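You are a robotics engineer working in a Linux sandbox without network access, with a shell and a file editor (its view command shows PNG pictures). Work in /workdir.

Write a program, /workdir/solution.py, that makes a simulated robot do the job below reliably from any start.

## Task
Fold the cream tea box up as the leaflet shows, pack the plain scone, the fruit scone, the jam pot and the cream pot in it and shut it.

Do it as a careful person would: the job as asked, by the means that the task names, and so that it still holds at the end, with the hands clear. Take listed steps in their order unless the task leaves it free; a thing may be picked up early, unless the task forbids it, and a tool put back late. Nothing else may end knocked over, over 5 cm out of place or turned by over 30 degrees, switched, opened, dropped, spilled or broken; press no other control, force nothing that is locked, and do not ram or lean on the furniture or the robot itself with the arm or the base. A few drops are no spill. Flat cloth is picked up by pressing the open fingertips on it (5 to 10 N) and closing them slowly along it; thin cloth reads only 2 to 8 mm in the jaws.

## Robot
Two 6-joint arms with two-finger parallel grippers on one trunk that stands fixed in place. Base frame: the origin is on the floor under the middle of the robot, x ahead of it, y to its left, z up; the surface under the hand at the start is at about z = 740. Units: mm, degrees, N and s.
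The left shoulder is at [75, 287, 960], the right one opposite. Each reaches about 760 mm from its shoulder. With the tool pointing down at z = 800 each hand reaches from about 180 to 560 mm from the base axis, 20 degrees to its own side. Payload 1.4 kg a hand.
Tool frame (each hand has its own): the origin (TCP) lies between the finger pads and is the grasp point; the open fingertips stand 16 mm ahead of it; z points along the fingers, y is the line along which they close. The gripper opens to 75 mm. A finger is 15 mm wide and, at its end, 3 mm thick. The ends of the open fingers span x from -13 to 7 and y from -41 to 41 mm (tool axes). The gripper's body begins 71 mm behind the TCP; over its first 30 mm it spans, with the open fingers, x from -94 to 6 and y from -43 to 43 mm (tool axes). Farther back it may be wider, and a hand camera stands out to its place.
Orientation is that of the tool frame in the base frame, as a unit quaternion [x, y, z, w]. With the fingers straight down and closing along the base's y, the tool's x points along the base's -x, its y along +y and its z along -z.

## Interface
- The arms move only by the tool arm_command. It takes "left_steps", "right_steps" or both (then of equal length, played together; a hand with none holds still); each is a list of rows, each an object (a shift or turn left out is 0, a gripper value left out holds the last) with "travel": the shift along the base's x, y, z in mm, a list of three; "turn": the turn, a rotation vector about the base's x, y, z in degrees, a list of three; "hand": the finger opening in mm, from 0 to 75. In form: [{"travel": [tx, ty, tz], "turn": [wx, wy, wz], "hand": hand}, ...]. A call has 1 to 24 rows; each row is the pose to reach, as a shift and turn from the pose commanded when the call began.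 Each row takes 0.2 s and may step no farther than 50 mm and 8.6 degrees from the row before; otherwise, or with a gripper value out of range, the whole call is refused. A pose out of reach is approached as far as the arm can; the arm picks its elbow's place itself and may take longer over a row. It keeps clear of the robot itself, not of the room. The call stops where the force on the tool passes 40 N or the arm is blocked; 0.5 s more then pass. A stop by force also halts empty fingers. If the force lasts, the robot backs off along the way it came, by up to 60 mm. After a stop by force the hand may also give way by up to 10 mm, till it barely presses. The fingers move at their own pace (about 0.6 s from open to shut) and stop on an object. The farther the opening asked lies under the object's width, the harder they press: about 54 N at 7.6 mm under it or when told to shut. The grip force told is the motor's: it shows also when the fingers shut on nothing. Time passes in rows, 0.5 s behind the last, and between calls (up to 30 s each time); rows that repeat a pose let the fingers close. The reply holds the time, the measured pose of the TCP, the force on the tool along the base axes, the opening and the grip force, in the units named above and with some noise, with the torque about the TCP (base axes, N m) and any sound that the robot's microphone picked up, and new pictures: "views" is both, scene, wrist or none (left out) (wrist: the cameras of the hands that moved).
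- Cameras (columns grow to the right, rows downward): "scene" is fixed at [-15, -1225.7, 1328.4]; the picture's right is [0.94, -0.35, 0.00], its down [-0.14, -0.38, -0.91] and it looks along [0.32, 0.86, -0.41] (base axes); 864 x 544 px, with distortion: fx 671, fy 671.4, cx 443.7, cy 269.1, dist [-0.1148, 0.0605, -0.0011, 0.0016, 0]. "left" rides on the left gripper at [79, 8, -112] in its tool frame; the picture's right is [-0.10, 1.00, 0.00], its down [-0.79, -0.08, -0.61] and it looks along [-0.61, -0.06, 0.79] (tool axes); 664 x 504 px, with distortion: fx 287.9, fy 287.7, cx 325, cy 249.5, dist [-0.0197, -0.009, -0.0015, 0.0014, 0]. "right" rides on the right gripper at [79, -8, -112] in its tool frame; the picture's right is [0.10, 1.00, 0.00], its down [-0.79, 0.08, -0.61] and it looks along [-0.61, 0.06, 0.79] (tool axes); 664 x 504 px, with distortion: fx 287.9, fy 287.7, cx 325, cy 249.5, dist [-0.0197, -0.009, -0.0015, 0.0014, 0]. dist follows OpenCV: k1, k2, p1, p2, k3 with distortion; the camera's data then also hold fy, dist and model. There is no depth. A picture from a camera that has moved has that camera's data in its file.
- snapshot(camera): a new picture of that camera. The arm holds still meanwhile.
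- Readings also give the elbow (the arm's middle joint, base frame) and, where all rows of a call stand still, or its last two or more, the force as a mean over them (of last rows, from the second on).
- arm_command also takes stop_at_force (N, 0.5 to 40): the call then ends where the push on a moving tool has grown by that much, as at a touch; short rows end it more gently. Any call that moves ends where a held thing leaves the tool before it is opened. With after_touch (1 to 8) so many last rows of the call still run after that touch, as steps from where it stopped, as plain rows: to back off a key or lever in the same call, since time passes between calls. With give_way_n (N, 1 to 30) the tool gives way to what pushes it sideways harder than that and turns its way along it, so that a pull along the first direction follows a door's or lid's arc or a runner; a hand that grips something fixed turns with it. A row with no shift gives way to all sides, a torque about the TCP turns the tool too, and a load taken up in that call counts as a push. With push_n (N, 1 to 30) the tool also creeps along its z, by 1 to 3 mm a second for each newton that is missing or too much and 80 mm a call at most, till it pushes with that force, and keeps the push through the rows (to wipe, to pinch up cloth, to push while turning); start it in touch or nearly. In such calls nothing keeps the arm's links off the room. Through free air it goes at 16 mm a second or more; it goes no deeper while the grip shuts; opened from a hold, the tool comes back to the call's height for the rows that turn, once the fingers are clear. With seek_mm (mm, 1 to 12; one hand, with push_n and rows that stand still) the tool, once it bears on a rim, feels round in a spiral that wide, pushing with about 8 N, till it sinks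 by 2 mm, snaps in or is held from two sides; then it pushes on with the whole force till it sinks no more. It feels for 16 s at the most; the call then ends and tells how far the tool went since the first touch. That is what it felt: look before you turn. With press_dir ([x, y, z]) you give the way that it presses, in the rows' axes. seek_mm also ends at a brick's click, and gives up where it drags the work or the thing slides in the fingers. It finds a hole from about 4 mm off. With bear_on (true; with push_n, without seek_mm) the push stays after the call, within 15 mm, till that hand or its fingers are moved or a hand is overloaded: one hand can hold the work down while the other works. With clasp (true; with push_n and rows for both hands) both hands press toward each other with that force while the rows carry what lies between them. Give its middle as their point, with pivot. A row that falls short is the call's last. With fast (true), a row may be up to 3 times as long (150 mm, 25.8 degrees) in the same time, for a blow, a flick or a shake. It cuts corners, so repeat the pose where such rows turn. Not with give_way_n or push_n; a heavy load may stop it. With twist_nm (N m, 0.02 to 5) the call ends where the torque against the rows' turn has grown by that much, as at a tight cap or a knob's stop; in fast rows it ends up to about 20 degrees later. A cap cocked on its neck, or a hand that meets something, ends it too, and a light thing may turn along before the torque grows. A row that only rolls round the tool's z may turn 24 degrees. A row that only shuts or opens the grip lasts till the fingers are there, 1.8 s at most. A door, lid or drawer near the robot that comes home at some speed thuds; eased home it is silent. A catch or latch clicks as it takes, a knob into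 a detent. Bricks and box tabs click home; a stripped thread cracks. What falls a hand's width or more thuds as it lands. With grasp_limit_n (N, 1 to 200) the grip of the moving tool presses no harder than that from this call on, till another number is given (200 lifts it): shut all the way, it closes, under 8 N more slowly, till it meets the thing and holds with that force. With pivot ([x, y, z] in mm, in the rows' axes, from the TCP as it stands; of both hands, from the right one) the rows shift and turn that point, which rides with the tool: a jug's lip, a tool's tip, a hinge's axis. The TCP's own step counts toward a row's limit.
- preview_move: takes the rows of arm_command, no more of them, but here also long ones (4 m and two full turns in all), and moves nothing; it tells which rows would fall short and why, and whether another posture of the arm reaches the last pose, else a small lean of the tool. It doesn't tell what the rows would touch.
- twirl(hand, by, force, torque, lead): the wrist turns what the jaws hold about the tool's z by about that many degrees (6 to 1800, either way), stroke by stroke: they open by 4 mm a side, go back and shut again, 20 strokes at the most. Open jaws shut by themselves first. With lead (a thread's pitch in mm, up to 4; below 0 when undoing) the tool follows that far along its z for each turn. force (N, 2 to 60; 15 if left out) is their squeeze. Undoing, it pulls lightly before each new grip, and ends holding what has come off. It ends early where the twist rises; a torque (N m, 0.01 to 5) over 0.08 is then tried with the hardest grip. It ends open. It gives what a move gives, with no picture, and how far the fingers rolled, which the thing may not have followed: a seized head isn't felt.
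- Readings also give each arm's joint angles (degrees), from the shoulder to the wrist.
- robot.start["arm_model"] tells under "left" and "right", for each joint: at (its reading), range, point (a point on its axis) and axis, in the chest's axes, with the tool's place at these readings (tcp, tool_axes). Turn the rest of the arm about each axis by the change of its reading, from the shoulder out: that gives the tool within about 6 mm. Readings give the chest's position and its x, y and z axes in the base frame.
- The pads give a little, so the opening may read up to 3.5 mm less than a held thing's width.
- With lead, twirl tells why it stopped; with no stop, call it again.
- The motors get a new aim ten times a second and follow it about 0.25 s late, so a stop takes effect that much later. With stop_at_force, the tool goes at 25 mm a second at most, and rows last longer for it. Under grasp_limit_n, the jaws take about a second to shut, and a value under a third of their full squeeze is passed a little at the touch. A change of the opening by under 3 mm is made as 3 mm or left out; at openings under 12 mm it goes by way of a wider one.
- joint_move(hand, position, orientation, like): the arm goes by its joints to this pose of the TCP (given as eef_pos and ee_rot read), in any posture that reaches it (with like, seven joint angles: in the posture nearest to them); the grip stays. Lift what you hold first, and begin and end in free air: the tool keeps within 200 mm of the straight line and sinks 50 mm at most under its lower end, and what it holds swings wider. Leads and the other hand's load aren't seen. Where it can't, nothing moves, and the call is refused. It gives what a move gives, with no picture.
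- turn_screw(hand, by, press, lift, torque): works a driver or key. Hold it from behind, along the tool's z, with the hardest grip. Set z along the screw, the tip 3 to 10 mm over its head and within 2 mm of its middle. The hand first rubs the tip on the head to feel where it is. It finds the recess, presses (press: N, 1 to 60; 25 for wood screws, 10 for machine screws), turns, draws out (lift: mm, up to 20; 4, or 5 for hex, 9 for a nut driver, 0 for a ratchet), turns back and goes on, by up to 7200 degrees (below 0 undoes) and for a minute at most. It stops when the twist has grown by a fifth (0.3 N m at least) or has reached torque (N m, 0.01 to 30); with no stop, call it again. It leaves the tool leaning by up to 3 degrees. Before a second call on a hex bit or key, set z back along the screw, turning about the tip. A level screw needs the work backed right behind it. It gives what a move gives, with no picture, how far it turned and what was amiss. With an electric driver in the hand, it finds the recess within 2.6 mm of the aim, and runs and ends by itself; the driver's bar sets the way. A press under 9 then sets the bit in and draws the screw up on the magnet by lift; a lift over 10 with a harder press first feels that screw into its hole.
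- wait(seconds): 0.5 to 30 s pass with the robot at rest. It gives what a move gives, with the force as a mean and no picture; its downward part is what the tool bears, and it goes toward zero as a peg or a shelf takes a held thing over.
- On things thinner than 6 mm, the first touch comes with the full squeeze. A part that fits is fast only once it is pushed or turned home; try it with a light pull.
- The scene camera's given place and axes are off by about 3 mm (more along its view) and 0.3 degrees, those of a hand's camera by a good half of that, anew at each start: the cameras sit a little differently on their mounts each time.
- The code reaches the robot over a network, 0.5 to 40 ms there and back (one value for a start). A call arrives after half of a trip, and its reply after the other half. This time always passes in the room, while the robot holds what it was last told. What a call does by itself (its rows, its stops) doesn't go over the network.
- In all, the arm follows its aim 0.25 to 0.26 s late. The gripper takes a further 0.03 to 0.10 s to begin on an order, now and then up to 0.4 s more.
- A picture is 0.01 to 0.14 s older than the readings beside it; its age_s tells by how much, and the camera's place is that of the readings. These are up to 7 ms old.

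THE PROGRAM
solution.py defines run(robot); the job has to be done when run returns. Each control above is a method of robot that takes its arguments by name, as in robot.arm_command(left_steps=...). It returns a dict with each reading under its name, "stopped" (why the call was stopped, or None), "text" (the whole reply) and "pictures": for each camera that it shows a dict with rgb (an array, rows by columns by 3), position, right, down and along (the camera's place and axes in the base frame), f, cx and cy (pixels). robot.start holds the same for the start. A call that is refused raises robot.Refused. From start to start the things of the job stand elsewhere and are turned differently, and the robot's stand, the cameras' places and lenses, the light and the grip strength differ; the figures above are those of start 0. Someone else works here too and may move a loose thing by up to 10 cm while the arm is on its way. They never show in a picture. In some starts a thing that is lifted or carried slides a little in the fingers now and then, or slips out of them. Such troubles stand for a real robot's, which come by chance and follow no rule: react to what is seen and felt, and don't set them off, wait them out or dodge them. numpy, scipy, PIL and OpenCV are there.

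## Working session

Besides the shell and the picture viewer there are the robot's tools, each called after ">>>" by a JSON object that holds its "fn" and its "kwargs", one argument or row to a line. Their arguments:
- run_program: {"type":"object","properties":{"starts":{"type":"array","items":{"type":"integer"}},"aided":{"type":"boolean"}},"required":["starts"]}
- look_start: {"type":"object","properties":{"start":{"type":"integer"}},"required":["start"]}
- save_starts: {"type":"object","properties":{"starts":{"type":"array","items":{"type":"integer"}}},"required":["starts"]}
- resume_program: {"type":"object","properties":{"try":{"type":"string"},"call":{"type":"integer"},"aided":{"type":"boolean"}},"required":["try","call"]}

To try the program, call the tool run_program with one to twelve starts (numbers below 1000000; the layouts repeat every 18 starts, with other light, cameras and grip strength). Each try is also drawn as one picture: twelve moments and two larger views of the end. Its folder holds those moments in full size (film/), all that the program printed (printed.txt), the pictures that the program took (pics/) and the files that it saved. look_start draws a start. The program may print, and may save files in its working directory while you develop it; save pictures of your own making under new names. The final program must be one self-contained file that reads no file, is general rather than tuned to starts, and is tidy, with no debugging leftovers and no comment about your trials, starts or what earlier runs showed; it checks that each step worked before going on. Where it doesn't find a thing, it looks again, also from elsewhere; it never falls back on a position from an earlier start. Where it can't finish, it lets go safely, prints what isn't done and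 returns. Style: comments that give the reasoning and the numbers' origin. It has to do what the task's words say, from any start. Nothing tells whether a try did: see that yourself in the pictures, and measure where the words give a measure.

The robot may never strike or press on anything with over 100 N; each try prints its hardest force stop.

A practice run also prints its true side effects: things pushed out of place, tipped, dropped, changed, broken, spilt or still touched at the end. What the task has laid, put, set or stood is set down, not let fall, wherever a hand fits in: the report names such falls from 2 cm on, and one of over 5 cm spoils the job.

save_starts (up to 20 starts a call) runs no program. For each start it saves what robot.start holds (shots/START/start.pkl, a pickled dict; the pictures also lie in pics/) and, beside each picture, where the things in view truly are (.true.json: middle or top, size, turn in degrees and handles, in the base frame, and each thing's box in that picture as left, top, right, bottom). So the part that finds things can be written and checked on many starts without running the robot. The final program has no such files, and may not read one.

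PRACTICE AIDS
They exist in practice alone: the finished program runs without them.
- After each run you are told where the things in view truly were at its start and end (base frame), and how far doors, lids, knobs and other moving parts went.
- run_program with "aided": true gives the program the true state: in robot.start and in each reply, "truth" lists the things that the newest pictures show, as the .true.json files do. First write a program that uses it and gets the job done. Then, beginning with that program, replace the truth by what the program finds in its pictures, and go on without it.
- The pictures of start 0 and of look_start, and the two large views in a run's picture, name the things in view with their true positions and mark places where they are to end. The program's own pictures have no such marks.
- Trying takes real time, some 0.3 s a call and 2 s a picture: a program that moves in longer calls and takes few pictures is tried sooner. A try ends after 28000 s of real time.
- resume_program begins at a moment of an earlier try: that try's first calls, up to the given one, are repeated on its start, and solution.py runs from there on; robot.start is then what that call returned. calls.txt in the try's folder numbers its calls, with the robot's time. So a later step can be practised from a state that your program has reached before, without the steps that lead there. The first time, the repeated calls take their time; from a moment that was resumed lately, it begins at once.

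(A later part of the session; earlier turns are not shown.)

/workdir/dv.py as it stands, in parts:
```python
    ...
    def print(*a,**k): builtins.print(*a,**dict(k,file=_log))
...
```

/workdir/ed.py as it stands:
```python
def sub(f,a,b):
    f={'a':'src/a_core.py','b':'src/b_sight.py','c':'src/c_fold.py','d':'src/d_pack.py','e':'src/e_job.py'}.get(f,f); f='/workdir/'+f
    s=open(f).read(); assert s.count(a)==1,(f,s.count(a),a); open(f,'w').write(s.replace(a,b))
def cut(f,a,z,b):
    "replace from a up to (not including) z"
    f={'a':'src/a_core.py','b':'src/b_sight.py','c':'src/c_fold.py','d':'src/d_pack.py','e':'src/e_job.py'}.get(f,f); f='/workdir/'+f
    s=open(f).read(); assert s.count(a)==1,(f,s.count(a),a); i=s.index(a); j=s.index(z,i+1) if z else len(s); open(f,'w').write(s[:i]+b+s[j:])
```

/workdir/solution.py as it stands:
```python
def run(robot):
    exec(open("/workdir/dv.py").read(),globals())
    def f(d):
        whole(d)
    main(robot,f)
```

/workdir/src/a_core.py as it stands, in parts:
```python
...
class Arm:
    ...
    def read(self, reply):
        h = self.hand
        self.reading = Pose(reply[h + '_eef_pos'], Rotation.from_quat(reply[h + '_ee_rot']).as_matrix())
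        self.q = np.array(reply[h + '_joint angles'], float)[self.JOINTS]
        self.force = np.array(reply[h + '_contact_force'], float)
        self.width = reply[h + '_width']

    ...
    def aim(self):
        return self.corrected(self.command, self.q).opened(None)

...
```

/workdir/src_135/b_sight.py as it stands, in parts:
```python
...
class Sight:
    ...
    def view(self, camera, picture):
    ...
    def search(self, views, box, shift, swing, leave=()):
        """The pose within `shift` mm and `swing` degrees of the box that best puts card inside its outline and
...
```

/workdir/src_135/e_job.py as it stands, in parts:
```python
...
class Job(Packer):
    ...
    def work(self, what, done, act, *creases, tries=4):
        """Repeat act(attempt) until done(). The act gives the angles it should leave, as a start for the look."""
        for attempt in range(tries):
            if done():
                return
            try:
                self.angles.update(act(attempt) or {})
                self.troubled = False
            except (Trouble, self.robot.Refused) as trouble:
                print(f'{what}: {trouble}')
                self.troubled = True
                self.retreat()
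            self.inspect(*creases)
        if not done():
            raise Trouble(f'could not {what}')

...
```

```bash
cd /workdir; sed -n 134,490p src/b_sight.py
```

```text
class View:
    """A picture without its distortion. `slope` tells how the robot's faults shift and turn its camera."""

    def __init__(self, picture, slope):
        self.focal, self.middle = vec(picture['f'], picture['fy']), vec(picture['cx'], picture['cy'])
        lens = np.r_[np.c_[np.diag(self.focal), self.middle], [Z]]
        self.rgb = cv2.undistort(np.asarray(picture['rgb'], np.float32), lens, vec(*picture['dist']))
        self.given = Pose(picture['position'], orthonormal(np.c_[picture['right'], picture['down'], picture['along']]))
        self.camera, self.slope = self.given, slope
        self.own = np.zeros(6)      # what is left over for this picture alone, chiefly play in the joints
        # Light and shade change the brightness tenfold but leave blue over red alone: about 0.47 on the wood,
        # 1.7 times that on the card and 3 times that on the trays.
        red, green, blue = np.moveaxis(cv2.GaussianBlur(self.rgb, (0, 0), 0.7) + 1, 2, 0)
        wooden = (blue < 0.62 * red) & (red > 90)
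        wood, grain = ([np.median((c / red)[wooden]) for c in (blue, green)] if wooden.sum() > 5000 else (0.47, 0.74))
        self.tint, self.hue = blue / red / wood, green / red / grain
        # The grippers are as grey as the card but far darker; thin dark lines are the card's own cut edges.
        dark = (red < np.where(self.tint > 1.2, 0.36, 0.27) * np.percentile(red, 90)).astype(np.uint8)
        self.dark = cv2.dilate(cv2.morphologyEx(dark, cv2.MORPH_OPEN, np.ones((7, 7))), np.ones((5, 5))) > 0
        self.white = np.where(self.dark | (self.tint > 2.3), np.nan, blue - 1.3 * wood * red).astype(np.float32)

    def aim(self, faults):
        twist = self.slope @ faults + self.own
        self.camera = Pose(self.given.p + twist[:3], from_rotvec(twist[3:]) @ self.given.R)

    def project(self, places):
        seen = self.camera.local(places)
        return seen[..., :2] / np.maximum(seen[..., 2:], 1) * self.focal + self.middle

    def rays(self, pixels):
        flat = (pixels - self.middle) / self.focal
        return np.concatenate([flat, np.ones_like(flat[..., :1])], -1) @ self.camera.R.T

    def ground(self, pixels, height):
        rays = self.rays(pixels)
        return self.camera.p + rays * (height - self.camera.p[2]) / rays[..., 2:]

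    @staticmethod
    def sample(image, pixels):
        """The image at the pixels; nan outside it."""
        if not pixels.size:
            return np.zeros(pixels.shape[:-1])
        grid = pixels.reshape(len(pixels), -1, 2).astype(np.float32)
        values = cv2.remap(image, grid, None, cv2.INTER_LINEAR, borderValue=(np.nan,) * 3)
        return values.reshape(pixels.shape[:-1] + image.shape[2:])

    def steps(self, pixels, out, radius):
        """Where within the radius the white ends, along `out`, and how clearly: 0 to 1, or nan if that is hidden."""
        offsets = np.arange(-radius - 2, radius + 2.1, 0.5)
        line = self.sample(self.white, pixels[:, None] + offsets[:, None] * out[:, None])
        inner, outer = line[:, :-6], line[:, 6:]
        clear = np.nan_to_num((inner > 0) * (inner - outer) / (np.abs(inner) + np.abs(outer) + 8))
        drop = np.nan_to_num(line[:, 1:-5] - line[:, 5:-1])
        best, each = (drop * clear.clip(0))[:, 1:-1].argmax(1) + 1, np.arange(len(line))
        a, b, c = (drop[each, best + k] for k in (-1, 0, 1))
        offset = offsets[3 + best] + np.clip(0.25 * (c - a) / np.maximum(2 * b - a - c, 1e-3), -0.5, 0.5)
        return offset, np.where(np.isnan(inner + outer)[:, len(offsets) // 2 - 3], np.nan, clear[each, best])

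    def rates(self, places, out):
        """Pixels along `out` for each mm that a place moves, and for each mm and degree that the camera does."""
        seen = self.camera.local(places)
        across = out * self.focal / seen[:, 2:]
        rate = np.c_[across, -(across * seen[:, :2]).sum(1) / seen[:, 2]] @ self.camera.R.T
        return rate, -np.c_[rate, np.radians(np.cross(places - self.camera.p, rate))]

    def food(self, name, top, taken=(), near=None):
        """Where that item's top, at that height, shows best, and how well from 0 to 1. Places that are `taken`
        don't count, nor those far from `near`."""
        grid = level(np.arange(170, 770, 1.5), np.arange(-720, 720, 1.5), top)
        pixels, radius = self.project(grid), FOOD[name].radius
        hue, tint, red = (self.sample(image, pixels) for image in (self.hue, self.tint, self.rgb[..., 0].copy()))

        def share(image, inner, outer, toward=(0, 0)):
            """The image's mean over a ring round each place, or over the third of the ring that lies one way."""
            x, y = np.ogrid[-33:34:1.5, -33:34:1.5]
            r = np.hypot(x, y)
            ring = ramp(r, inner - 1.5, inner) * ramp(r, outer + 1.5, outer)
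            ring *= x * toward[0] + y * toward[1] >= r * any(toward) / 2
            return cv2.filter2D(image.astype(np.float32), -1, ring / ring.sum())

        # Against the wood, hue and tint are 0.82 and 0.66 on a crust.
        if 'scone' in name:
            crust = ramp(hue, 0.94, 0.86) * ramp(hue, 0.6, 0.7) * ramp(tint, 1.1, 0.9)
            score = share(crust, 0, radius - 1) - share(crust, radius + 2, radius + 6)
            # Currants are specks under 0.8 times as bright as the crust around them.
            red = np.nan_to_num(red)
            currants = ramp(share(red < 0.8 * cv2.blur(red, (7, 7)), 0, radius - 5), 0.004, 0.02)
            score *= 0.8 + 0.2 * (currants if 'fruit' in name else 1 - currants)
        else:
            # Wood, white and the trays' blue lie on one line of hue over tint, and so do their blends in a blurred
            # picture. The cream's yellow rim lies 0.2 over that line, the jam's red one 0.4 under it.
            rim = np.nan_to_num((hue - 1 - 0.34 * (tint - 1)) / (-0.28 if 'jam' in name else 0.13)).clip(0, 1.5)
            around = [(share(rim, radius - 4, radius - 1.5, way) - share(rim, radius - 13, radius - 10, way)).clip(0, 1)
                      for way in ((1, 0), (0, 1), (-1, 0), (0, -1))]
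            score = np.prod(around, 0) ** 0.25 * share(ramp(tint, 1.05, 1.35), 0, radius - 10)
            if 'jam' in name and near is None:
                # Nothing else on the table is red, so a pot that shows no ring is still worth a closer look.
                score = np.maximum(score, 0.47 * np.tanh(6 * share(ramp(hue, 0.76, 0.66), 0, radius + 2)))
        for place in taken:
            score[np.linalg.norm(grid[..., :2] - place[:2], axis=2) < 30] = 0
        if near is not None:
            score[np.linalg.norm(grid - near, axis=2) > 45] = 0
        best = grid[np.unravel_index(score.argmax(), score.shape)]
        weight = (score - 0.85 * score.max()).clip(1e-9) * (np.linalg.norm(grid - best, axis=2) < 10)
        return np.tensordot(weight, grid, 2) / weight.sum(), score.max()

    def fingertip(self, guess):
        """The pixel of the fingertip that points up the picture near the guess, or None."""
        grid = guess + np.stack(np.meshgrid(np.arange(-16, 16, 0.25), np.arange(-12, 22, 0.25)), -1)
        red = self.sample(self.rgb, grid)[..., 0]
        finger, behind = np.percentile(red, 12), np.median(red[:40])
        count, labels = cv2.connectedComponents((red < (finger + behind) / 2).astype(np.uint8))
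        rows, columns = np.nonzero(labels == np.bincount(labels[-1], minlength=count + 1)[1:].argmax() + 1)
        if behind < 2.2 * finger or not len(rows) or rows.min() == 0:
            return None
        # The tip is 3 mm, some 6 pixels, wide: its top 3 pixels cover about 18.
        top = rows < rows.min() + 12
        return grid[0, 0] + vec(columns[top].mean(), rows[top].mean()) / 4 if 10 < top.sum() / 16 < 26 else None


class Sight:
    """Keeps the box's pose, its creases' angles and the robot's faults in step with the pictures."""

    SLOTS = {'left': slice(0, 22), 'right': slice(22, 44), 'scene': slice(44, 50)}
    FINGERTIP = vec(4.5, 39.55, 16)    # what a hand's camera sees as the end of an open finger

    def __init__(self, arms):
        self.arms, self.card, self.levers = arms, Card(), {}
        self.box = self.kept = None     # the pose being worked out, and the one that the last look ended with
        self.angles = dict.fromkeys(self.card.names[1:], 0.0)
        self.locked = {'far tab', 'near tab'}   # creases that cannot move
        self.faults = np.r_[Arm.USUAL, Arm.USUAL, np.zeros(6)]
        # Covariance of the faults and of the box's x, y and yaw.
        self.doubt = np.diag(np.r_[Arm.SPREAD, Arm.SPREAD, [4] * 3, [0.3] * 3, 30, 30, 10] ** 2)
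        for hand, arm in arms.items():
            arm.fault = self.faults[self.SLOTS[hand]]

    def view(self, camera, picture):
        view, arm = View(picture, np.zeros((6, len(self.faults)))), self.arms.get(camera)
        if arm:
            # The camera's place is reckoned from the tool's, so that the two cannot drift apart.
            lever = self.levers.setdefault(camera, view.given.local(arm.reading.p))
            view.given.p = arm.reading.p - view.given.R @ lever
        view.slope[:, self.SLOTS[camera]] = arm.camera_effects(view.given.p) if arm else np.eye(6)
        view.aim(self.faults)
        return view

    def mount(self, hand, view):
        """Learn from the open fingertips in its picture how a hand's camera sits. Tells whether both showed."""
        arm, mount = self.arms[hand], np.arange(len(self.faults))[self.SLOTS[hand]][-6:]
        view.camera = view.given
        tips = arm.reading.at([self.FINGERTIP * (1, k, 1) for k in (-1, 1)])
        guesses = view.project(tips)
        found = [view.fingertip(guess) for guess in guesses]
        seen = arm.width > 74 and all(pixel is not None for pixel in found)
        if seen:
            J = np.zeros((4, len(self.doubt)))
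            J[:, mount] = view.rates(tips.repeat(2, 0), np.tile(np.eye(2), (2, 1)))[1] @ view.slope[:, mount]
            gain = self.doubt @ J.T @ np.linalg.inv(J @ self.doubt @ J.T + 0.5 ** 2 * np.eye(4))
            self.faults += gain[:-3] @ ((found - guesses).ravel() - J[:, :-3] @ self.faults)
            self.doubt -= gain @ J @ self.doubt
        view.aim(self.faults)
        return seen

    def release(self, box):
        """Forget where the box was; it is now somewhere near this pose."""
        self.box = self.kept = box
        self.doubt[-3:], self.doubt[:, -3:] = 0, 0
        self.doubt[-3:, -3:] = np.diag(vec(30, 30, 10) ** 2)

    def align(self, view, shift, swing):
        """Shift and turn a view's camera, whose place is not yet known well, until it sees the box where it is."""
        box = self.search([view], self.box, shift, swing)[0]
        view.own += np.r_[self.box.at(box.local(view.camera.p)) - view.camera.p, 0, 0, self.box.yaw - box.yaw]
        view.aim(self.faults)

    def search(self, views, box, shift, swing, leave=()):
        """The pose within `shift` mm and `swing` degrees of the box that best puts card inside its outline and
        table outside, and the share of the outline where that holds."""
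        counts = self.card.unmoved(leave)
        for margin, step, twist in ((8, 10, 3), (3, 2.5, 0.75)):
            frames = self.card.frames(box, self.angles)
            grid = np.arange(-shift, shift + 0.1, step)
            shifts = np.stack(np.meshgrid(grid, grid, 0), -1).reshape(-1, 3).astype(np.float32)
            turns = np.arange(-swing, swing + 0.1, twist)
            score, count = np.zeros((len(turns), len(shifts))), 1
            for view in views:
                places, panel, _, out, _ = self.card.edges(frames, view, anywhere=True)
                out = margin * out @ view.camera.R[:, :2].T
                (_, white, _), (depth, *_) = (self.card.cast(frames, view.camera.p, places + k * out - view.camera.p)
                                              for k in (-1, 1))
                pairs = np.stack([places - out, places + out])[:, white & np.isinf(depth) & counts[panel]][:, ::2]
                colour = np.log(view.tint.clip(1.05, 1.6)) / math.log(1.6 / 1.05)    # card less wood gives 1
                colour = np.where(np.isnan(view.white), np.nan, colour).astype(np.float32)
                for i, angle in enumerate(turns):
                    turned = box.p + (pairs - box.p) @ turn(Z, angle).T
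                    inner, outer = (view.sample(colour, view.project(shifts[:, None] + p)) for p in turned)
                    score[i] += np.nansum(inner - outer, 1)
                count += pairs.shape[1]
            i, k = np.unravel_index(score.argmax(), score.shape)
            box, shift, swing = Pose(box.p + shifts[k], turn(Z, turns[i]) @ box.R), step, twist
        return box, score.max() / count

    def scan(self, views, trials):
        """Of the trial angles, adopt those whose edges the views show best."""
        def score(trial):
            frames = self.card.frames(self.box, {**self.angles, **trial})
            total = 0
            for view in views:
                _, _, pixels, out, sure = self.card.edges(frames, view)
                offset, clear = view.steps(pixels, out, 2.5)
                merit = np.minimum(clear, 0.6) * (1 - (offset / 4) ** 2) - 0.25
                total += np.nansum(np.where(sure, merit, merit.clip(-0.05)))
            return total

        self.angles.update(max(trials, key=score))

    def fit(self, views, radii, leave=(), learn=True):
        """Bring faults, pose and angles into the best agreement with the edges, seeking these ever nearer.
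        Panels swung by the creases in `leave` don't count. Gives the share of edges met in each view."""
        names, n = self.card.names, len(self.faults)
        first = n + 2 + len(names)
        # Unknowns: faults, box (x, y, yaw), angles, each view's own twist. A crease that was folded creeps.
        creep = [0.01 if name in self.locked else 0.5 if abs(self.angles[name]) < 3 else 3 for name in names[1:]]
        prior = np.diag(np.r_[np.zeros(n), 0.3, 0.3, 0.1, creep, ([0.8] * 3 + [0.2] * 3) * len(views)] ** 2)
        prior[:n + 3, :n + 3] += self.doubt
        weight, faults = np.linalg.inv(prior), self.faults.copy()
        moved = np.r_[np.zeros(first), np.ravel([view.own for view in views])]
        moved[n:n + 3] = *(self.box.p - self.kept.p)[:2], to_rotvec(self.box.R @ self.kept.R.T)[2]
        counts = self.card.unmoved(leave)
        for radius in radii:
            R, t = frames = self.card.frames(self.box, self.angles)
            axes, hinges = np.einsum('pij,pj->pi', R, self.card.axes), np.einsum('pij,pj->pi', R, self.card.hinges) + t
            axes[0], hinges[0] = Z, self.box.p
            rows, misses, shares = [], [], []
            for i, view in enumerate(views):
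                places, panel, pixels, out, sure = self.card.edges(frames, view)
                offset, clear = view.steps(pixels, out, radius)
                k = (clear > 0.3) & counts[panel]
                met = k & (np.abs(offset) < 1.2)
                shares.append(met.sum() / ((np.isfinite(clear) & counts[panel] & (sure | met)).sum() + 10))
                rate, twist = view.rates(places[k], out[k])
                swing = np.einsum('npi,ni->np', np.cross(axes, places[k, None] - hinges), rate)
                J = np.zeros((k.sum(), len(moved)))
                J[:, :first] = np.c_[twist @ view.slope, rate[:, :2], np.radians(swing) * self.card.carries[panel[k]]]
                J[:, first + 6 * i:first + 6 * i + 6] = twist
                rows.append(J)
                misses.append(offset[k])
            J, miss, step = np.concatenate(rows), np.concatenate(misses), np.zeros(len(moved))
            scale = max(0.6, radius / 4)
            for _ in range(4):
                # Cauchy weights: an edge that belongs to something else pulls hardly at all.
                trust = 1 / (scale ** 2 + (miss - J @ step) ** 2) / 2
                normal = J.T @ (J * trust[:, None]) + weight
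                step = np.linalg.solve(normal, J.T @ (trust * miss) - weight @ moved)
            moved += step
            self.box = Pose(self.box.p + (*step[n:n + 2], 0), turn(Z, step[n + 2]) @ self.box.R)
            for name, change in zip(names[1:], step[n + 3:first]):
                self.angles[name] = max(self.angles[name] + change, -60 if ' ear' in name else -4)
            for view, own in zip(views, moved[first:].reshape(-1, 6)):
                view.own = own.copy()
                view.aim(faults + moved[:n])
        if learn:
            self.faults += moved[:n]
            self.kept, self.doubt = self.box, np.linalg.inv(normal)[:n + 3, :n + 3]
        else:
            for view in views:
                view.own += view.slope @ moved[:n]
        return shares

    def guess(self, views, name):
        """Find a crease's angle anew, by trying all that it can have."""
        low, high = (-60, 130) if ' ear' in name else (-6, 110)
        step = math.degrees(4 / self.card.reach(name))
        if name == 'lid':
            # The back wall bears the greater moment, so the lid's own crease is never folded much farther.
            self.scan(views, [{'back wall': wall, name: angle}
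                              for wall in range(0, 95, 8) for angle in np.arange(low, wall + 12, 1.5 * step)])
        elif name == 'inner wall':
            # The wall's three creases are seen as one shape: unrolled, sprung back part of the way, or rolled in.
            shapes = (0, 0), (25, 10), (42, 10), (55, 10), (55, 25), (55, 40), (55, 55)
            self.scan(views, [{'front wall': wall, 'wall top': top, name: inner} for wall, (top, inner) in
                              [*itertools.product(range(0, 95, 4), shapes), (89, (80, 99))]])
        else:
            self.scan(views, [{name: angle} for angle in np.arange(low, high, step)])

    def update(self, views, creases, need):
        """Take in new views, with the angles of these creases unknown, if the two best show `need` of their edges."""
        angles, kept, doubt = dict(self.angles), self.kept, self.doubt

        def reset():
            self.angles.update(angles)
            self.box, self.kept, self.doubt = kept, kept, doubt.copy()
            for view in views:
                view.own[:] = 0
                view.aim(self.faults)

        def trial(box=None):
            reset()
            if box:
                self.release(box)
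            self.fit(views, (9, 6, 3), creases, learn=False)
            for i, name in enumerate(creases):
                self.guess(views, name)
                if name == 'lid':       # the wings and the flap are small, and can be told only on a well-placed lid
                    self.fit(views, (4, 3, 2), creases[i + 1:], learn=False)
            return np.mean(sorted(self.fit(views, (4, 3, 2), learn=False))[-2:])

        share = trial()
        if share < 0.8:
            reset()
            moved = trial(self.search(views, kept, 120, 21, creases)[0])
            # A low camera hardly tells how far off the box is: one that was not touched is presumed to lie still.
            touched = doubt[-1, -1] > 50
            share = moved if moved > (share if touched else max(share + 0.15, 0.55)) else trial()
        # A search may light on the leaflet or a tray, so a box that seems to lie far off has to fit well.
        if share < need or share < 0.6 and np.linalg.norm(self.box.p - kept.p) > 40:
            reset()
            return False
        self.fit(views, (2, 2))
        return True


class Room:
    """The table seen from above: where its near edge runs and how much free space there is at each place."""

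    CELL = 3
    XS, YS = np.arange(150, 720, CELL), np.arange(-630, 630, CELL)

    def __init__(self, sight, views):
        grid = level(self.XS, self.YS, TABLE)
        tints, rises = [], []
        for view in views:
            pixels = view.project(grid)
            tints.append(view.sample(np.where(view.dark, np.nan, view.tint).astype(np.float32), pixels))
            # The floor is wood too, but darker and duller than the table.
            red, _, blue = np.moveaxis(view.sample(view.rgb, pixels), 2, 0)
            glow = np.where(tints[-1] < 1.45, np.log(np.maximum(red - blue, 5)), np.nan)[:, np.abs(self.YS) < 450]
            rises.append(np.mean([np.roll(glow, -i, 0) - np.roll(glow, i, 0) for i in (1, 2, 3)], 0).clip(-0.5, 0.5))
        rises = np.concatenate(rises, 1)[3:np.searchsorted(self.XS, sight.box.p[0])]
        rise = np.nansum(rises, 1) / (np.isfinite(rises).sum(1) + 60)
        # The grain gives steps of up to 0.07, the edge 0.25 or more. An edge out of view is too near to matter.
        self.edge = self.XS[rise.argmax() + 3] if rise.max() > 0.14 else 0
        above = sight.box.p + 5000 * Z
        blank = sight.card.cast(sight.card.frames(sight.box, sight.angles), above, (grid - above).reshape(-1, 3))[0]
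        blank = cv2.dilate(np.isfinite(blank).reshape(grid.shape[:2]).astype(np.uint8), np.ones((3, 3)))
        # Whatever most views don't show as wood is in the way, unless it is the blank or lies off the table.
        taken = (np.ma.median(np.ma.masked_invalid(tints), 0).filled(0) > 1.33) & (blank == 0)
        taken[self.XS < self.edge] = False
        taken = cv2.morphologyEx(taken.astype(np.uint8), cv2.MORPH_OPEN, np.ones((5, 5)))
        taken = cv2.morphologyEx(taken, cv2.MORPH_CLOSE, np.ones((19, 19)))     # food may pass for wood
        inside, outside = (cv2.distanceTransform(mask, cv2.DIST_L2, 5) for mask in (taken, 1 - taken))
        self.free = self.CELL * (outside - inside)

    def clearance(self, places):
        cells = np.rint((places[:, :2] - (self.XS[0], self.YS[0])) / self.CELL).astype(int)
        return self.free[tuple(cells.clip(0, np.array(self.free.shape) - 1).T)].min()
```

```bash
cd /workdir && sed -n 275,356p src/c_fold.py
```

```text
    def peel(self):
        """Start the far side's crease. Nothing can get under flat card, and a pad that bears on an edge lifts only
        2 or 3 N before it slips. So the far side is held down and the near edge lifted: a lever of 211 mm."""
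        self.lay((96, 40), (-132, -35), scraping=True)
        # The arms keep clear of each other while the two spots lie about the robot's middle.
        y = np.clip(0.7 * (26 - self.box.p[1]), -45, 5)
        hand, held, edge, length, width, push = 'right', (98, y + 55), vec(-127, y - 20, 0), 211, 45, 5.5

        def at(angle, tilt, force=push, z=5, off=0):
            R, (c, s) = stance(hand, -X, tilt, 25, 22), cos_sin(angle)
            along, normal = Z * s - X * c, Z * c + X * s
            return self.place(hand, edge + X * length + along * (length + off) + Z * (floor + z), R,
                              corner(R, -X, width), width, normal * min(1.3, angle / 8, force) - along * force)

        floor = 0
        self.approach({'left': self.over('left', held), hand: at(0, 9, 0, 30, 6)})
        self.hold('left', held)
        floor = self.touch(hand, at(0, 9, 0, 0, 6))
        # The first pass, with the edge on the very tip, holds to about 33 degrees. It leaves the edge a little
        # in the air, so that the second gets further under it.
        for end, tilt in ((27, 9), (44, 13)):
            self.move({hand: [at(0, tilt, 0, 15, 7), at(0, tilt, 0, 0, 6)]})
            self.move({hand: [at(0, tilt, push * k, 0) for k in (0, 0.5, 1)]}, rest=1)
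            # The tip sticks to the table short of the edge until it is nearly unloaded, so the start is slow.
            self.move({hand: at(0, tilt, z=12)}, step=1.5)
            self.move({hand: [at(a, tilt) for a in np.linspace(5, end, 6)]}, step=9)
            self.wait(3)
            self.move({hand: [at(0.7 * end, tilt), at(0.45 * end, tilt, push / 2), at(0.25 * end, tilt, 0, off=18)]},
                      step=18)
        self.let_go(step=4)

    def sweep(self, hand, side, end):
        """Fold a side whose edge stands off the table: a pad bears on the edge and pushes it up and over."""
        other, crease, held = OTHER[hand], SIDES[side] + ' side', (0, -55 * side)
        hinge, out, length, inset, width = vec(84 * side, 60 * side, CARD / 2), side * X, 43, 12, 60
        R, stiff, start = stance(hand, out, 10, 33), MOMENT / length, self.angles[crease]

        def at(angle, share=1.0, off=0):
            (c, s), r = cos_sin(angle), length - inset
            along, normal = out * c + Z * s, Z * c - out * s
            if angle < 90:
                # The edge sticks to the pad where it first touches, and locks unless the pad keeps rising with it.
                depth = np.clip(length * cos_sin(start)[1] - 2, 5, inset) - np.interp(angle - start, (0, 20), (0, 1.5))
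                spot = hinge + out * (length * c + CARD / 2 * s) + Z * min(length * s - depth, r + 2 * c)
                force = stiff * (Z * np.clip((1 - 1.3 * s) / c, 0, 1) - out * np.interp(angle, (50, 90), (1.3, 1)))
            else:
                # Now the tip bears on the face. Past 136 degrees the ears meet the card and bend back: 4.5 N more.
                spot = hinge + r * along - normal * CARD / 2
                force = normal * (np.interp(angle, (90, 120), (stiff, MOMENT / r)) +
                                  np.interp(angle, (132, 143), (0, 4.5)))
            # A crease that has been folded before is soft until it is back where it was then.
            soft = np.clip((angle - start + 10) / (0.67 * start), 0.3, 1) if start > 35 else 1
            return self.place(hand, spot + off * out, R, corner(R, out, width), width, force * share * soft)

        def first():
            return {other: self.over(other, held), hand: at(start, 0, 9).shifted(30 * Z)}

        self.lay(held, (hinge + out * (length * cos_sin(start)[0] + 5))[:2], reach=first().items())
        self.approach(first())
        start = self.angles[crease]     # now seen from close by
        self.hold(other, held)
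        self.move({hand: [at(start, 0, 9), at(start, 0), at(start + 2)]}, step=8)
        self.move({hand: [at(a) for a in np.linspace(start + 10, end, 10)]}, step=6)
        self.wait(SET)
        # The hand leaves upward: should it have slipped over the edge, it would unfold the panel on the way back.
        self.move({hand: [at(0.87 * end, 0.5), at(0.78 * end, 0), at(0.78 * end, 0).shifted(25 * Z)]})
        self.let_go()

    def lead(self, hand, goals, **options):
        """Move a hand that pinches the card, and see that it still does: shut on nothing, the jaws read 0."""
        if self.arms[hand].width > 1:
            self.move(goals, carrying=True, **options)
        if self.arms[hand].width < 1:
            raise Trouble('the card is not in the hand')

    def tip(self, hand, side, y, held, hinge, out, end, lean=30):
        """Start a crease: the other hand keeps the panel flat while this one takes a side wall and tips the box up."""
        other, R, hinge = OTHER[hand], stance(hand, X, 0, lean), vec(*hinge, CARD / 2)

        def at(angle, off=0):
            tipped = turn(np.cross(Z, out), angle)
```

```bash
cd /workdir && cat > /tmp/e1.py <<'EOF'
exec(open('/workdir/ed.py').read())
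sub('b','''how a hand's camera sits. Tells whether both showed."""''','''how a hand's camera sits."""''')
sub('b','''        seen = arm.width > 74 and all(pixel is not None for pixel in found)
        if seen:
''','''        if arm.width > 74 and all(pixel is not None for pixel in found):
''')
sub('b','''        view.aim(self.faults)
        return seen
''','''        view.aim(self.faults)
''')
sub('e','''            except (Trouble, self.robot.Refused) as trouble:
                print(f'{left[0]}: {trouble}')
''','''            except (Trouble, self.robot.Refused, ValueError) as trouble:    # the last: a fit with no solution
                print(f'{left[0]}: {trouble}')
''')
EOF
python3 /tmp/e1.py; cat src/*.py > solution.py; rm -rf src_137; cp -r src src_137; python3 -m pyflakes solution.py 2>&1 | head; python3 - <<'EOF'
import ast,re
s=open('/workdir/solution.py').read(); t=ast.parse(s)
defs={n.name for n in ast.walk(t) if isinstance(n,(ast.FunctionDef,ast.ClassDef))}
print('unused',[d for d in defs if len(re.findall(r'\b'+d+r'\b',s))<2], 'lines',s.count('\n'),'maxlen',max(map(len,s.split('\n'))))
print([l for l in s.split('\n') if re.search(r'truth\[|"truth"|\'truth\'|open\(|pickle|trial run|start \d|earlier run',l)])
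EOF
```

```text
python3.13: No module named pyflakes
unused ['run'] lines 1870 maxlen 120
['    def lid_is_open(self):', '        if strayed and self.lid_is_open():', '        beside = self.behind_lid(wall - 12, lid, r=200 if self.lid_is_open() else 148)', '                return self.angles[name] > (87 if self.troubled else 80) or not self.lid_is_open()', "        self.work('fold the flap', lambda: self.angles['flap'] > 48 or not self.lid_is_open(), act,", '            if self.packed and self.lid_is_open():']
```

>>> {"fn": "run_program", "kwargs": {
  "starts": [270,271,272,273,274,275,276,277,278,279]
}}

```text
start 270: the program ran to its end; ended at 833 s after 477 calls; force stops 0; side effects: none; picture: runs/137_start270/film.png
truly, at the start (base frame, mm): cream tea box middle [443.0, 8.0, 741.0], turned 176.0 degrees; plain scone middle [447.0, 347.0, 760.0], turned 157.0 degrees; cream tea box inside top [442.0, 6.0, 743.0], turned 176.0 degrees; fruit scone middle [530.0, 312.0, 760.0], turned -163.0 degrees; jam pot middle [465.0, -460.0, 760.0], turned 110.0 degrees; cream pot middle [380.0, -490.0, 759.0], turned 110.0 degrees; cream tea box right front ear middle [344.0, 127.0, 741.0], turned to -0.0 degrees (shut 90.0, open 0.0); cream tea box right side middle [337.0, 15.0, 741.0], turned to 0.0 degrees (shut 90.0, open 0.0); cream tea box front wall middle [450.0, 119.0, 741.0], turned to -0.0 degrees (shut 90.0, open 0.0); cream tea box wall top middle [451.0, 143.0, 741.0], turned to 0.0 degrees (shut 90.0, open 0.0); cream tea box inner wall middle [453.0, 168.0, 741.0], turned to 0.0 degrees (shut 90.0, open 0.0); cream tea box right back ear middle [330.0, -95.0, 741.0], turned to 0.0 degrees (shut 90.0, open 0.0); cream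 tea box back wall middle [436.0, -102.0, 741.0], turned to -0.0 degrees (shut 90.0, open 0.0); cream tea box left front ear middle [555.0, 114.0, 741.0], turned to -0.0 degrees (shut 90.0, open 0.0); cream tea box left side middle [548.0, 1.0, 741.0], turned to 0.0 degrees (shut 90.0, open 0.0); preserves tray middle [422.0, -475.0, 745.0], turned 110.0 degrees
truly, at the end (base frame, mm): cream tea box inside top [384.0, 40.0, 743.0], turned 175.0 degrees; cream tea box lid middle [383.0, 34.0, 781.0], turned to 95.0 degrees (shut 90.0, open 0.0); cream tea box right lid wing middle [304.0, 43.0, 765.0], turned to 90.0 degrees (shut 90.0, open 0.0); cream tea box right side middle [300.0, 48.0, 763.0], turned to 89.6 degrees (shut 90.0, open 0.0); cream tea box wall top middle [391.0, 127.0, 785.0], turned to 88.5 degrees (shut 90.0, open 0.0); cream tea box right front ear middle [334.0, 132.0, 763.0], turned to 89.5 degrees (shut 90.0, open 0.0); cream tea box inner wall middle [391.0, 123.0, 764.0], turned to 90.5 degrees (shut 90.0, open 0.0); cream tea box lid flap middle [390.0, 119.0, 761.0], turned to 84.6 degrees (shut 90.0, open 0.0); cream tea box front wall middle [391.0, 130.0, 763.0], turned to 89.3 degrees (shut 90.0, open 0.0); cream tea box right back ear middle [317.0, -39.0, 763.0], turned to 89.3 degrees (shut 90.0, open 0.0); cream tea box back wall middle [376.0, -49.0, 763.0], turned to 87.2 degrees (shut 90.0, open 0.0); cream tea box left lid wing middle [462.0, 30.0, 765.0], turned to 90.4 degrees (shut 90.0, open 0.0); cream tea box left side middle [468.0, 34.0, 763.0], turned to 89.6 degrees (shut 90.0, open 0.0); scone tray middle [488.0, 329.0, 745.0], turned -113.0 degrees; preserves tray middle [422.0, -475.0, 745.0], turned 110.0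 degrees; box leaflet middle [702.0, -88.0, 873.0], turned -92.0 degrees
truly, parts that move: cream tea box right front ear turns from 90 (shut) to 0 (open) degrees: -0 at the start, -26.3 to 139.9 on the way, 89.5 at the end; cream tea box right side turns from 90 (shut) to 0 (open) degrees: 0 at the start, -0.1 to 145.4 on the way, 89.6 at the end; cream tea box front wall turns from 90 (shut) to 0 (open) degrees: -0 at the start, -0.1 to 90.5 on the way, 89.3 at the end; cream tea box wall top turns from 90 (shut) to 0 (open) degrees: 0 at the start, -0.3 to 97.5 on the way, 88.5 at the end; cream tea box inner wall turns from 90 (shut) to 0 (open) degrees: 0 at the start, 0 to 108.8 on the way, 90.5 at the end; cream tea box right back ear turns from 90 (shut) to 0 (open) degrees: 0 at the start, -26.3 to 148.8 on the way, 89.3 at the end; cream tea box back wall turns from 90 (shut) to 0 (open) degrees: -0 at the start, -1.6 to 90.8 on the way, 87.2 at the end; cream tea box left front ear turns from 90 (shut) to 0 (open) degrees: -0 at the start, -28 to 145.5 on the way, 89.5 at the end
The box is folded, packed and shut.

start 271: the program ran to its end; ended at 817 s after 459 calls; force stops 0; side effects: none; picture: runs/137_start271/film.png
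truly, at the start (base frame, mm): cream tea box middle [393.0, 63.0, 741.0], turned 176.0 degrees; plain scone middle [462.0, 432.0, 760.0], turned 13.0 degrees; cream tea box inside top [393.0, 61.0, 743.0], turned 176.0 degrees; fruit scone middle [375.0, 412.0, 760.0], turned 53.0 degrees; jam pot middle [516.0, -422.0, 760.0], turned 15.0 degrees; cream pot middle [492.0, -335.0, 759.0], turned 15.0 degrees; cream tea box front wall middle [401.0, 173.0, 741.0], turned to -0.0 degrees (shut 90.0, open 0.0); cream tea box right front ear middle [296.0, 183.0, 741.0], turned to -0.0 degrees (shut 90.0, open 0.0); cream tea box wall top middle [403.0, 198.0, 741.0], turned to 0.0 degrees (shut 90.0, open 0.0); cream tea box inner wall middle [405.0, 223.0, 741.0], turned to 0.0 degrees (shut 90.0, open 0.0); cream tea box right side middle [288.0, 71.0, 741.0], turned to 0.0 degrees (shut 90.0, open 0.0); cream tea box left front ear middle [507.0, 168.0, 741.0], turned to -0.0 degrees (shut 90.0, open 0.0); cream tea box left side middle [499.0, 55.0, 741.0], turned to 0.0 degrees (shut 90.0, open 0.0); preserves tray middle [504.0, -378.0, 745.0], turned 15.0 degrees; cream tea box back wall middle [385.0, -48.0, 741.0], turned to -0.0 degrees (shut 90.0, open 0.0); cream tea box right back ear middle [280.0, -39.0, 741.0], turned to 0.0 degrees (shut 90.0, open 0.0)
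truly, at the end (base frame, mm): cream tea box inside top [377.0, 43.0, 743.0], turned 177.0 degrees; cream tea box wall top middle [382.0, 130.0, 785.0], turned to 88.7 degrees (shut 90.0, open 0.0); cream tea box right side middle [293.0, 49.0, 763.0], turned to 89.6 degrees (shut 90.0, open 0.0); cream tea box right lid wing middle [298.0, 44.0, 765.0], turned to 89.9 degrees (shut 90.0, open 0.0); cream tea box lid middle [377.0, 37.0, 781.0], turned to 95.0 degrees (shut 90.0, open 0.0); cream tea box inner wall middle [382.0, 126.0, 763.0], turned to 90.3 degrees (shut 90.0, open 0.0); cream tea box front wall middle [382.0, 133.0, 763.0], turned to 89.3 degrees (shut 90.0, open 0.0); cream tea box lid flap middle [382.0, 122.0, 761.0], turned to 84.5 degrees (shut 90.0, open 0.0); cream tea box right back ear middle [313.0, -38.0, 763.0], turned to 89.3 degrees (shut 90.0, open 0.0); cream tea box back wall middle [372.0, -46.0, 763.0], turned to 87.2 degrees (shut 90.0, open 0.0); cream tea box left side middle [461.0, 40.0, 763.0], turned to 89.6 degrees (shut 90.0, open 0.0); preserves tray middle [504.0, -378.0, 745.0], turned 15.0 degrees; scone tray middle [419.0, 422.0, 745.0], turned 103.0 degrees; box leaflet middle [714.0, 51.0, 873.0], turned -80.0 degrees
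truly, parts that move: cream tea box front wall turns from 90 (shut) to 0 (open) degrees: -0 at the start, -0.1 to 90.4 on the way, 89.3 at the end; cream tea box right front ear turns from 90 (shut) to 0 (open) degrees: -0 at the start, -29.1 to 142.5 on the way, 89.5 at the end; cream tea box wall top turns from 90 (shut) to 0 (open) degrees: 0 at the start, 0 to 97.4 on the way, 88.7 at the end; cream tea box inner wall turns from 90 (shut) to 0 (open) degrees: 0 at the start, 0 to 108.4 on the way, 90.3 at the end; cream tea box right side turns from 90 (shut) to 0 (open) degrees: 0 at the start, -0.1 to 146.8 on the way, 89.6 at the end; cream tea box left front ear turns from 90 (shut) to 0 (open) degrees: -0 at the start, -30.6 to 144 on the way, 89.5 at the end; cream tea box left side turns from 90 (shut) to 0 (open) degrees: 0 at the start, 0 to 147.2 on the way, 89.6 at the end; cream tea box back wall turns from 90 (shut) to 0 (open) degrees: -0 at the start, -1.6 to 90.8 on the way, 87.2 at the end
The box is folded, packed and shut.

start 272: the program ran to its end; ended at 856 s after 499 calls; force stops 0; side effects: none; picture: runs/137_start272/film.png
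truly, at the start (base frame, mm): cream tea box middle [457.0, 111.0, 741.0], turned 142.0 degrees; plain scone middle [541.0, 491.0, 760.0], turned 151.0 degrees; cream tea box inside top [456.0, 109.0, 743.0], turned 142.0 degrees; fruit scone middle [619.0, 447.0, 760.0], turned -169.0 degrees; jam pot middle [561.0, -283.0, 760.0], turned 177.0 degrees; cream pot middle [556.0, -373.0, 759.0], turned 177.0 degrees; cream tea box right side middle [374.0, 175.0, 741.0], turned to 0.0 degrees (shut 90.0, open 0.0); cream tea box right front ear middle [443.0, 265.0, 741.0], turned to 0.0 degrees (shut 90.0, open 0.0); cream tea box right back ear middle [307.0, 88.0, 741.0], turned to 0.0 degrees (shut 90.0, open 0.0); cream tea box front wall middle [525.0, 199.0, 741.0], turned to -0.0 degrees (shut 90.0, open 0.0); cream tea box back wall middle [390.0, 23.0, 741.0], turned to -0.0 degrees (shut 90.0, open 0.0); cream tea box wall top middle [540.0, 218.0, 741.0], turned to -0.0 degrees (shut 90.0, open 0.0); cream tea box inner wall middle [555.0, 238.0, 741.0], turned to 0.0 degrees (shut 90.0, open 0.0); cream tea box right lid wing middle [247.0, -4.0, 741.0], turned to 0.0 degrees (shut 90.0, open 0.0); cream tea box left side middle [541.0, 46.0, 741.0], turned to 0.0 degrees (shut 90.0, open 0.0); cream tea box lid middle [325.0, -60.0, 741.0], turned to -0.0 degrees (shut 90.0, open 0.0)
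truly, at the end (base frame, mm): cream tea box inside top [389.0, 44.0, 743.0], turned 174.0 degrees; cream tea box lid middle [388.0, 38.0, 781.0], turned to 95.0 degrees (shut 90.0, open 0.0); cream tea box right lid wing middle [309.0, 48.0, 765.0], turned to 90.1 degrees (shut 90.0, open 0.0); cream tea box right side middle [305.0, 54.0, 763.0], turned to 89.6 degrees (shut 90.0, open 0.0); cream tea box wall top middle [397.0, 131.0, 785.0], turned to 88.9 degrees (shut 90.0, open 0.0); cream tea box right front ear middle [340.0, 136.0, 763.0], turned to 89.5 degrees (shut 90.0, open 0.0); cream tea box inner wall middle [397.0, 127.0, 763.0], turned to 90.1 degrees (shut 90.0, open 0.0); cream tea box lid flap middle [396.0, 123.0, 761.0], turned to 84.5 degrees (shut 90.0, open 0.0); cream tea box front wall middle [398.0, 134.0, 763.0], turned to 89.3 degrees (shut 90.0, open 0.0); cream tea box right back ear middle [321.0, -34.0, 763.0], turned to 89.3 degrees (shut 90.0, open 0.0); cream tea box back wall middle [380.0, -44.0, 763.0], turned to 87.2 degrees (shut 90.0, open 0.0); cream tea box left lid wing middle [467.0, 33.0, 765.0], turned to 90.1 degrees (shut 90.0, open 0.0); cream tea box left side middle [473.0, 37.0, 763.0], turned to 89.6 degrees (shut 90.0, open 0.0); preserves tray middle [558.0, -328.0, 745.0], turned 177.0 degrees; box leaflet middle [770.0, 120.0, 873.0], turned -99.0 degrees
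truly, parts that move: cream tea box right side turns from 90 (shut) to 0 (open) degrees: 0 at the start, -2 to 145.6 on the way, 89.6 at the end; cream tea box right front ear turns from 90 (shut) to 0 (open) degrees: 0 at the start, -26.7 to 140.7 on the way, 89.5 at the end; cream tea box right back ear turns from 90 (shut) to 0 (open) degrees: 0 at the start, -26.7 to 151.8 on the way, 89.3 at the end; cream tea box front wall turns from 90 (shut) to 0 (open) degrees: -0 at the start, -0.1 to 89.9 on the way, 89.3 at the end; cream tea box back wall turns from 90 (shut) to 0 (open) degrees: -0 at the start, -1.6 to 90.8 on the way, 87.2 at the end; cream tea box wall top turns from 90 (shut) to 0 (open) degrees: -0 at the start, -0 to 97.5 on the way, 88.9 at the end; cream tea box inner wall turns from 90 (shut) to 0 (open) degrees: 0 at the start, 0 to 107.9 on the way, 90.1 at the end; cream tea box right lid wing turns from 90 (shut) to 0 (open) degrees: 0 at the start, 0 to 151.6 on the way, 90.1 at the end
The box is folded, packed and shut.

start 273: the program ran to its end; ended at 826 s after 467 calls; force stops 0; side effects: none; picture: runs/137_start273/film.png
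truly, at the start (base frame, mm): cream tea box middle [344.0, 128.0, 741.0], turned 178.0 degrees; plain scone middle [429.0, 401.0, 760.0], turned -161.0 degrees; cream tea box inside top [344.0, 126.0, 743.0], turned 178.0 degrees; fruit scone middle [514.0, 430.0, 760.0], turned -121.0 degrees; jam pot middle [391.0, -420.0, 760.0], turned -23.0 degrees; cream pot middle [426.0, -337.0, 759.0], turned -23.0 degrees; preserves tray middle [408.0, -378.0, 745.0], turned -23.0 degrees; scone tray middle [472.0, 416.0, 745.0], turned -71.0 degrees; cream tea box inner wall middle [351.0, 288.0, 741.0], turned to 0.0 degrees (shut 90.0, open 0.0); cream tea box lid flap middle [331.0, -189.0, 741.0], turned to 0.0 degrees (shut 90.0, open 0.0); cream tea box wall top middle [350.0, 264.0, 741.0], turned to 0.0 degrees (shut 90.0, open 0.0); cream tea box right front ear middle [243.0, 245.0, 741.0], turned to -0.0 degrees (shut 90.0, open 0.0); cream tea box front wall middle [349.0, 239.0, 741.0], turned to -0.0 degrees (shut 90.0, open 0.0); cream tea box left front ear middle [454.0, 237.0, 741.0], turned to -0.0 degrees (shut 90.0, open 0.0); cream tea box lid middle [335.0, -88.0, 741.0], turned to 0.0 degrees (shut 90.0, open 0.0); cream tea box left lid wing middle [431.0, -95.0, 741.0], turned to 0.0 degrees (shut 90.0, open 0.0)
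truly, at the end (base frame, mm): cream tea box inside top [388.0, 52.0, 743.0], turned 175.0 degrees; cream tea box wall top middle [396.0, 139.0, 785.0], turned to 88.8 degrees (shut 90.0, open 0.0); cream tea box right side middle [305.0, 61.0, 763.0], turned to 89.6 degrees (shut 90.0, open 0.0); cream tea box right lid wing middle [309.0, 55.0, 765.0], turned to 89.9 degrees (shut 90.0, open 0.0); cream tea box lid middle [388.0, 46.0, 781.0], turned to 95.0 degrees (shut 90.0, open 0.0); cream tea box inner wall middle [396.0, 135.0, 763.0], turned to 90.3 degrees (shut 90.0, open 0.0); cream tea box front wall middle [396.0, 143.0, 763.0], turned to 89.3 degrees (shut 90.0, open 0.0); cream tea box lid flap middle [395.0, 131.0, 761.0], turned to 84.6 degrees (shut 90.0, open 0.0); cream tea box right back ear middle [322.0, -27.0, 763.0], turned to 89.4 degrees (shut 90.0, open 0.0); cream tea box back wall middle [381.0, -36.0, 763.0], turned to 87.2 degrees (shut 90.0, open 0.0); cream tea box left side middle [472.0, 46.0, 763.0], turned to 89.6 degrees (shut 90.0, open 0.0); preserves tray middle [408.0, -378.0, 745.0], turned -23.0 degrees; box leaflet middle [664.0, 45.0, 873.0], turned -85.0 degrees; scone tray middle [472.0, 416.0, 745.0], turned -71.0 degrees
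truly, parts that move: cream tea box inner wall turns from 90 (shut) to 0 (open) degrees: 0 at the start, 0 to 109.8 on the way, 90.3 at the end; cream tea box lid flap turns from 90 (shut) to 0 (open) degrees: 0 at the start, -3 to 123 on the way, 84.6 at the end; cream tea box wall top turns from 90 (shut) to 0 (open) degrees: 0 at the start, 0 to 97.6 on the way, 88.8 at the end; cream tea box right front ear turns from 90 (shut) to 0 (open) degrees: -0 at the start, -30.7 to 142.4 on the way, 89.5 at the end; cream tea box front wall turns from 90 (shut) to 0 (open) degrees: -0 at the start, -0 to 90 on the way, 89.3 at the end; cream tea box left front ear turns from 90 (shut) to 0 (open) degrees: -0 at the start, -27.9 to 144.3 on the way, 89.5 at the end; cream tea box lid turns from 90 (shut) to 0 (open) degrees: 0 at the start, -1.5 to 95 on the way, 95 at the end; cream tea box left lid wing turns from 90 (shut) to 0 (open) degrees: 0 at the start, 0 to 152.2 on the way, 90.7 at the end
The box is folded, packed and shut.

start 274: the program ran to its end; ended at 579 s after 395 calls; force stops 0; side effects: none; picture: runs/137_start274/film.png
truly, at the start (base frame, mm): cream tea box middle [501.0, -10.0, 741.0], turned 169.0 degrees; plain scone middle [432.0, 343.0, 760.0], turned 156.0 degrees; cream tea box inside top [501.0, -12.0, 743.0], turned 169.0 degrees; fruit scone middle [514.0, 307.0, 760.0], turned -164.0 degrees; jam pot middle [502.0, -493.0, 760.0], turned -45.0 degrees; cream pot middle [565.0, -429.0, 759.0], turned -45.0 degrees; cream tea box right front ear middle [419.0, 120.0, 741.0], turned to -0.0 degrees (shut 90.0, open 0.0); cream tea box right side middle [398.0, 9.0, 741.0], turned to 0.0 degrees (shut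 90.0, open 0.0); cream tea box front wall middle [522.0, 98.0, 741.0], turned to -0.0 degrees (shut 90.0, open 0.0); cream tea box wall top middle [527.0, 123.0, 741.0], turned to 0.0 degrees (shut 90.0, open 0.0); cream tea box right back ear middle [377.0, -99.0, 741.0], turned to 0.0 degrees (shut 90.0, open 0.0); cream tea box inner wall middle [531.0, 147.0, 741.0], turned to 0.0 degrees (shut 90.0, open 0.0); scone tray middle [473.0, 325.0, 745.0], turned -114.0 degrees; cream tea box lid flap middle [442.0, -322.0, 741.0], turned to 0.0 degrees (shut 90.0, open 0.0); cream tea box back wall middle [481.0, -119.0, 741.0], turned to -0.0 degrees (shut 90.0, open 0.0); preserves tray middle [533.0, -461.0, 745.0], turned -45.0 degrees
truly, at the end (base frame, mm): cream tea box middle [377.0, 42.0, 741.0], turned -179.0 degrees; plain scone middle [432.0, 343.0, 760.0], turned 156.0 degrees; cream tea box inside top [377.0, 40.0, 743.0], turned -179.0 degrees; fruit scone middle [514.0, 307.0, 760.0], turned -164.0 degrees; jam pot middle [502.0, -493.0, 760.0], turned -45.0 degrees; cream pot middle [565.0, -429.0, 759.0], turned -45.0 degrees; cream tea box lid flap middle [381.0, -265.0, 810.0], turned to 0.1 degrees (shut 90.0, open 0.0); cream tea box lid middle [380.0, -168.0, 780.0], turned to -0.8 degrees (shut 90.0, open 0.0); cream tea box wall top middle [376.0, 128.0, 785.0], turned to 88.8 degrees (shut 90.0, open 0.0); cream tea box right lid wing middle [284.0, -172.0, 781.0], turned to 1.2 degrees (shut 90.0, open 0.0); cream tea box right side middle [293.0, 41.0, 763.0], turned to 90.2 degrees (shut 90.0, open 0.0); cream tea box inner wall middle [376.0, 124.0, 763.0], turned to 90.2 degrees (shut 90.0, open 0.0); cream tea box front wall middle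 [376.0, 131.0, 763.0], turned to 89.3 degrees (shut 90.0, open 0.0); cream tea box left lid wing middle [476.0, -170.0, 781.0], turned to 1.1 degrees (shut 90.0, open 0.0); cream tea box right back ear middle [318.0, -46.0, 763.0], turned to 86.9 degrees (shut 90.0, open 0.0); cream tea box left side middle [461.0, 43.0, 763.0], turned to 89.0 degrees (shut 90.0, open 0.0)
truly, parts that move: cream tea box right front ear turns from 90 (shut) to 0 (open) degrees: -0 at the start, -40.4 to 142.4 on the way, 89.5 at the end; cream tea box right side turns from 90 (shut) to 0 (open) degrees: 0 at the start, -1.1 to 149.4 on the way, 90.2 at the end; cream tea box front wall turns from 90 (shut) to 0 (open) degrees: -0 at the start, -0 to 89.9 on the way, 89.3 at the end; cream tea box wall top turns from 90 (shut) to 0 (open) degrees: 0 at the start, -0.2 to 97.6 on the way, 88.8 at the end; cream tea box right back ear turns from 90 (shut) to 0 (open) degrees: 0 at the start, -40.4 to 148 on the way, 86.9 at the end; cream tea box inner wall turns from 90 (shut) to 0 (open) degrees: 0 at the start, 0 to 109 on the way, 90.2 at the end; cream tea box lid flap turns from 90 (shut) to 0 (open) degrees: 0 at the start, 0 to 0.1 on the way, 0.1 at the end; cream tea box back wall turns from 90 (shut) to 0 (open) degrees: -0 at the start, -0.2 to 50.7 on the way, 18 at the end
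raise the back wall: no way for the arms
raise the back wall: no way for the arms
raise the back wall: no way for the arms
raise the back wall: no way for the arms
raise the back wall: could not raise the back wall
raise the back wall: no way for the arms
raise the back wall: no way for the arms
raise the back wall: no way for the arms
raise the back wall: no way for the arms
raise the back wall: no way for the arms
raise the back wall: could not raise the back wall
Not done: raise the back wall, fold the wings, fold the flap, pack the food, shut the lid

start 275: the program ran to its end; ended at 559 s after 367 calls; force stops 0; side effects: none; picture: runs/137_start275/film.png
truly, at the start (base frame, mm): cream tea box middle [485.0, -126.0, 741.0], turned -176.0 degrees; plain scone middle [474.0, 262.0, 760.0], turned 147.0 degrees; cream tea box inside top [485.0, -128.0, 743.0], turned -176.0 degrees; fruit scone middle [550.0, 213.0, 760.0], turned -173.0 degrees; jam pot middle [330.0, -477.0, 760.0], turned -113.0 degrees; cream pot middle [413.0, -512.0, 759.0], turned -113.0 degrees; cream tea box right front ear middle [372.0, -20.0, 741.0], turned to -0.0 degrees (shut 90.0, open 0.0); cream tea box inner wall middle [475.0, 34.0, 741.0], turned to 0.0 degrees (shut 90.0, open 0.0); cream tea box wall top middle [476.0, 9.0, 741.0], turned to -0.0 degrees (shut 90.0, open 0.0); cream tea box right back ear middle [387.0, -242.0, 741.0], turned to 0.0 degrees (shut 90.0, open 0.0); cream tea box front wall middle [478.0, -15.0, 741.0], turned to -0.0 degrees (shut 90.0, open 0.0); cream tea box right lid wing middle [403.0, -351.0, 741.0], turned to 0.0 degrees (shut 90.0, open 0.0); cream tea box right side middle [379.0, -133.0, 741.0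], turned to 0.0 degrees (shut 90.0, open 0.0); scone tray middle [512.0, 237.0, 745.0], turned -123.0 degrees; cream tea box back wall middle [492.0, -237.0, 741.0], turned to -0.0 degrees (shut 90.0, open 0.0); cream tea box lid middle [498.0, -342.0, 741.0], turned to 0.0 degrees (shut 90.0, open 0.0)
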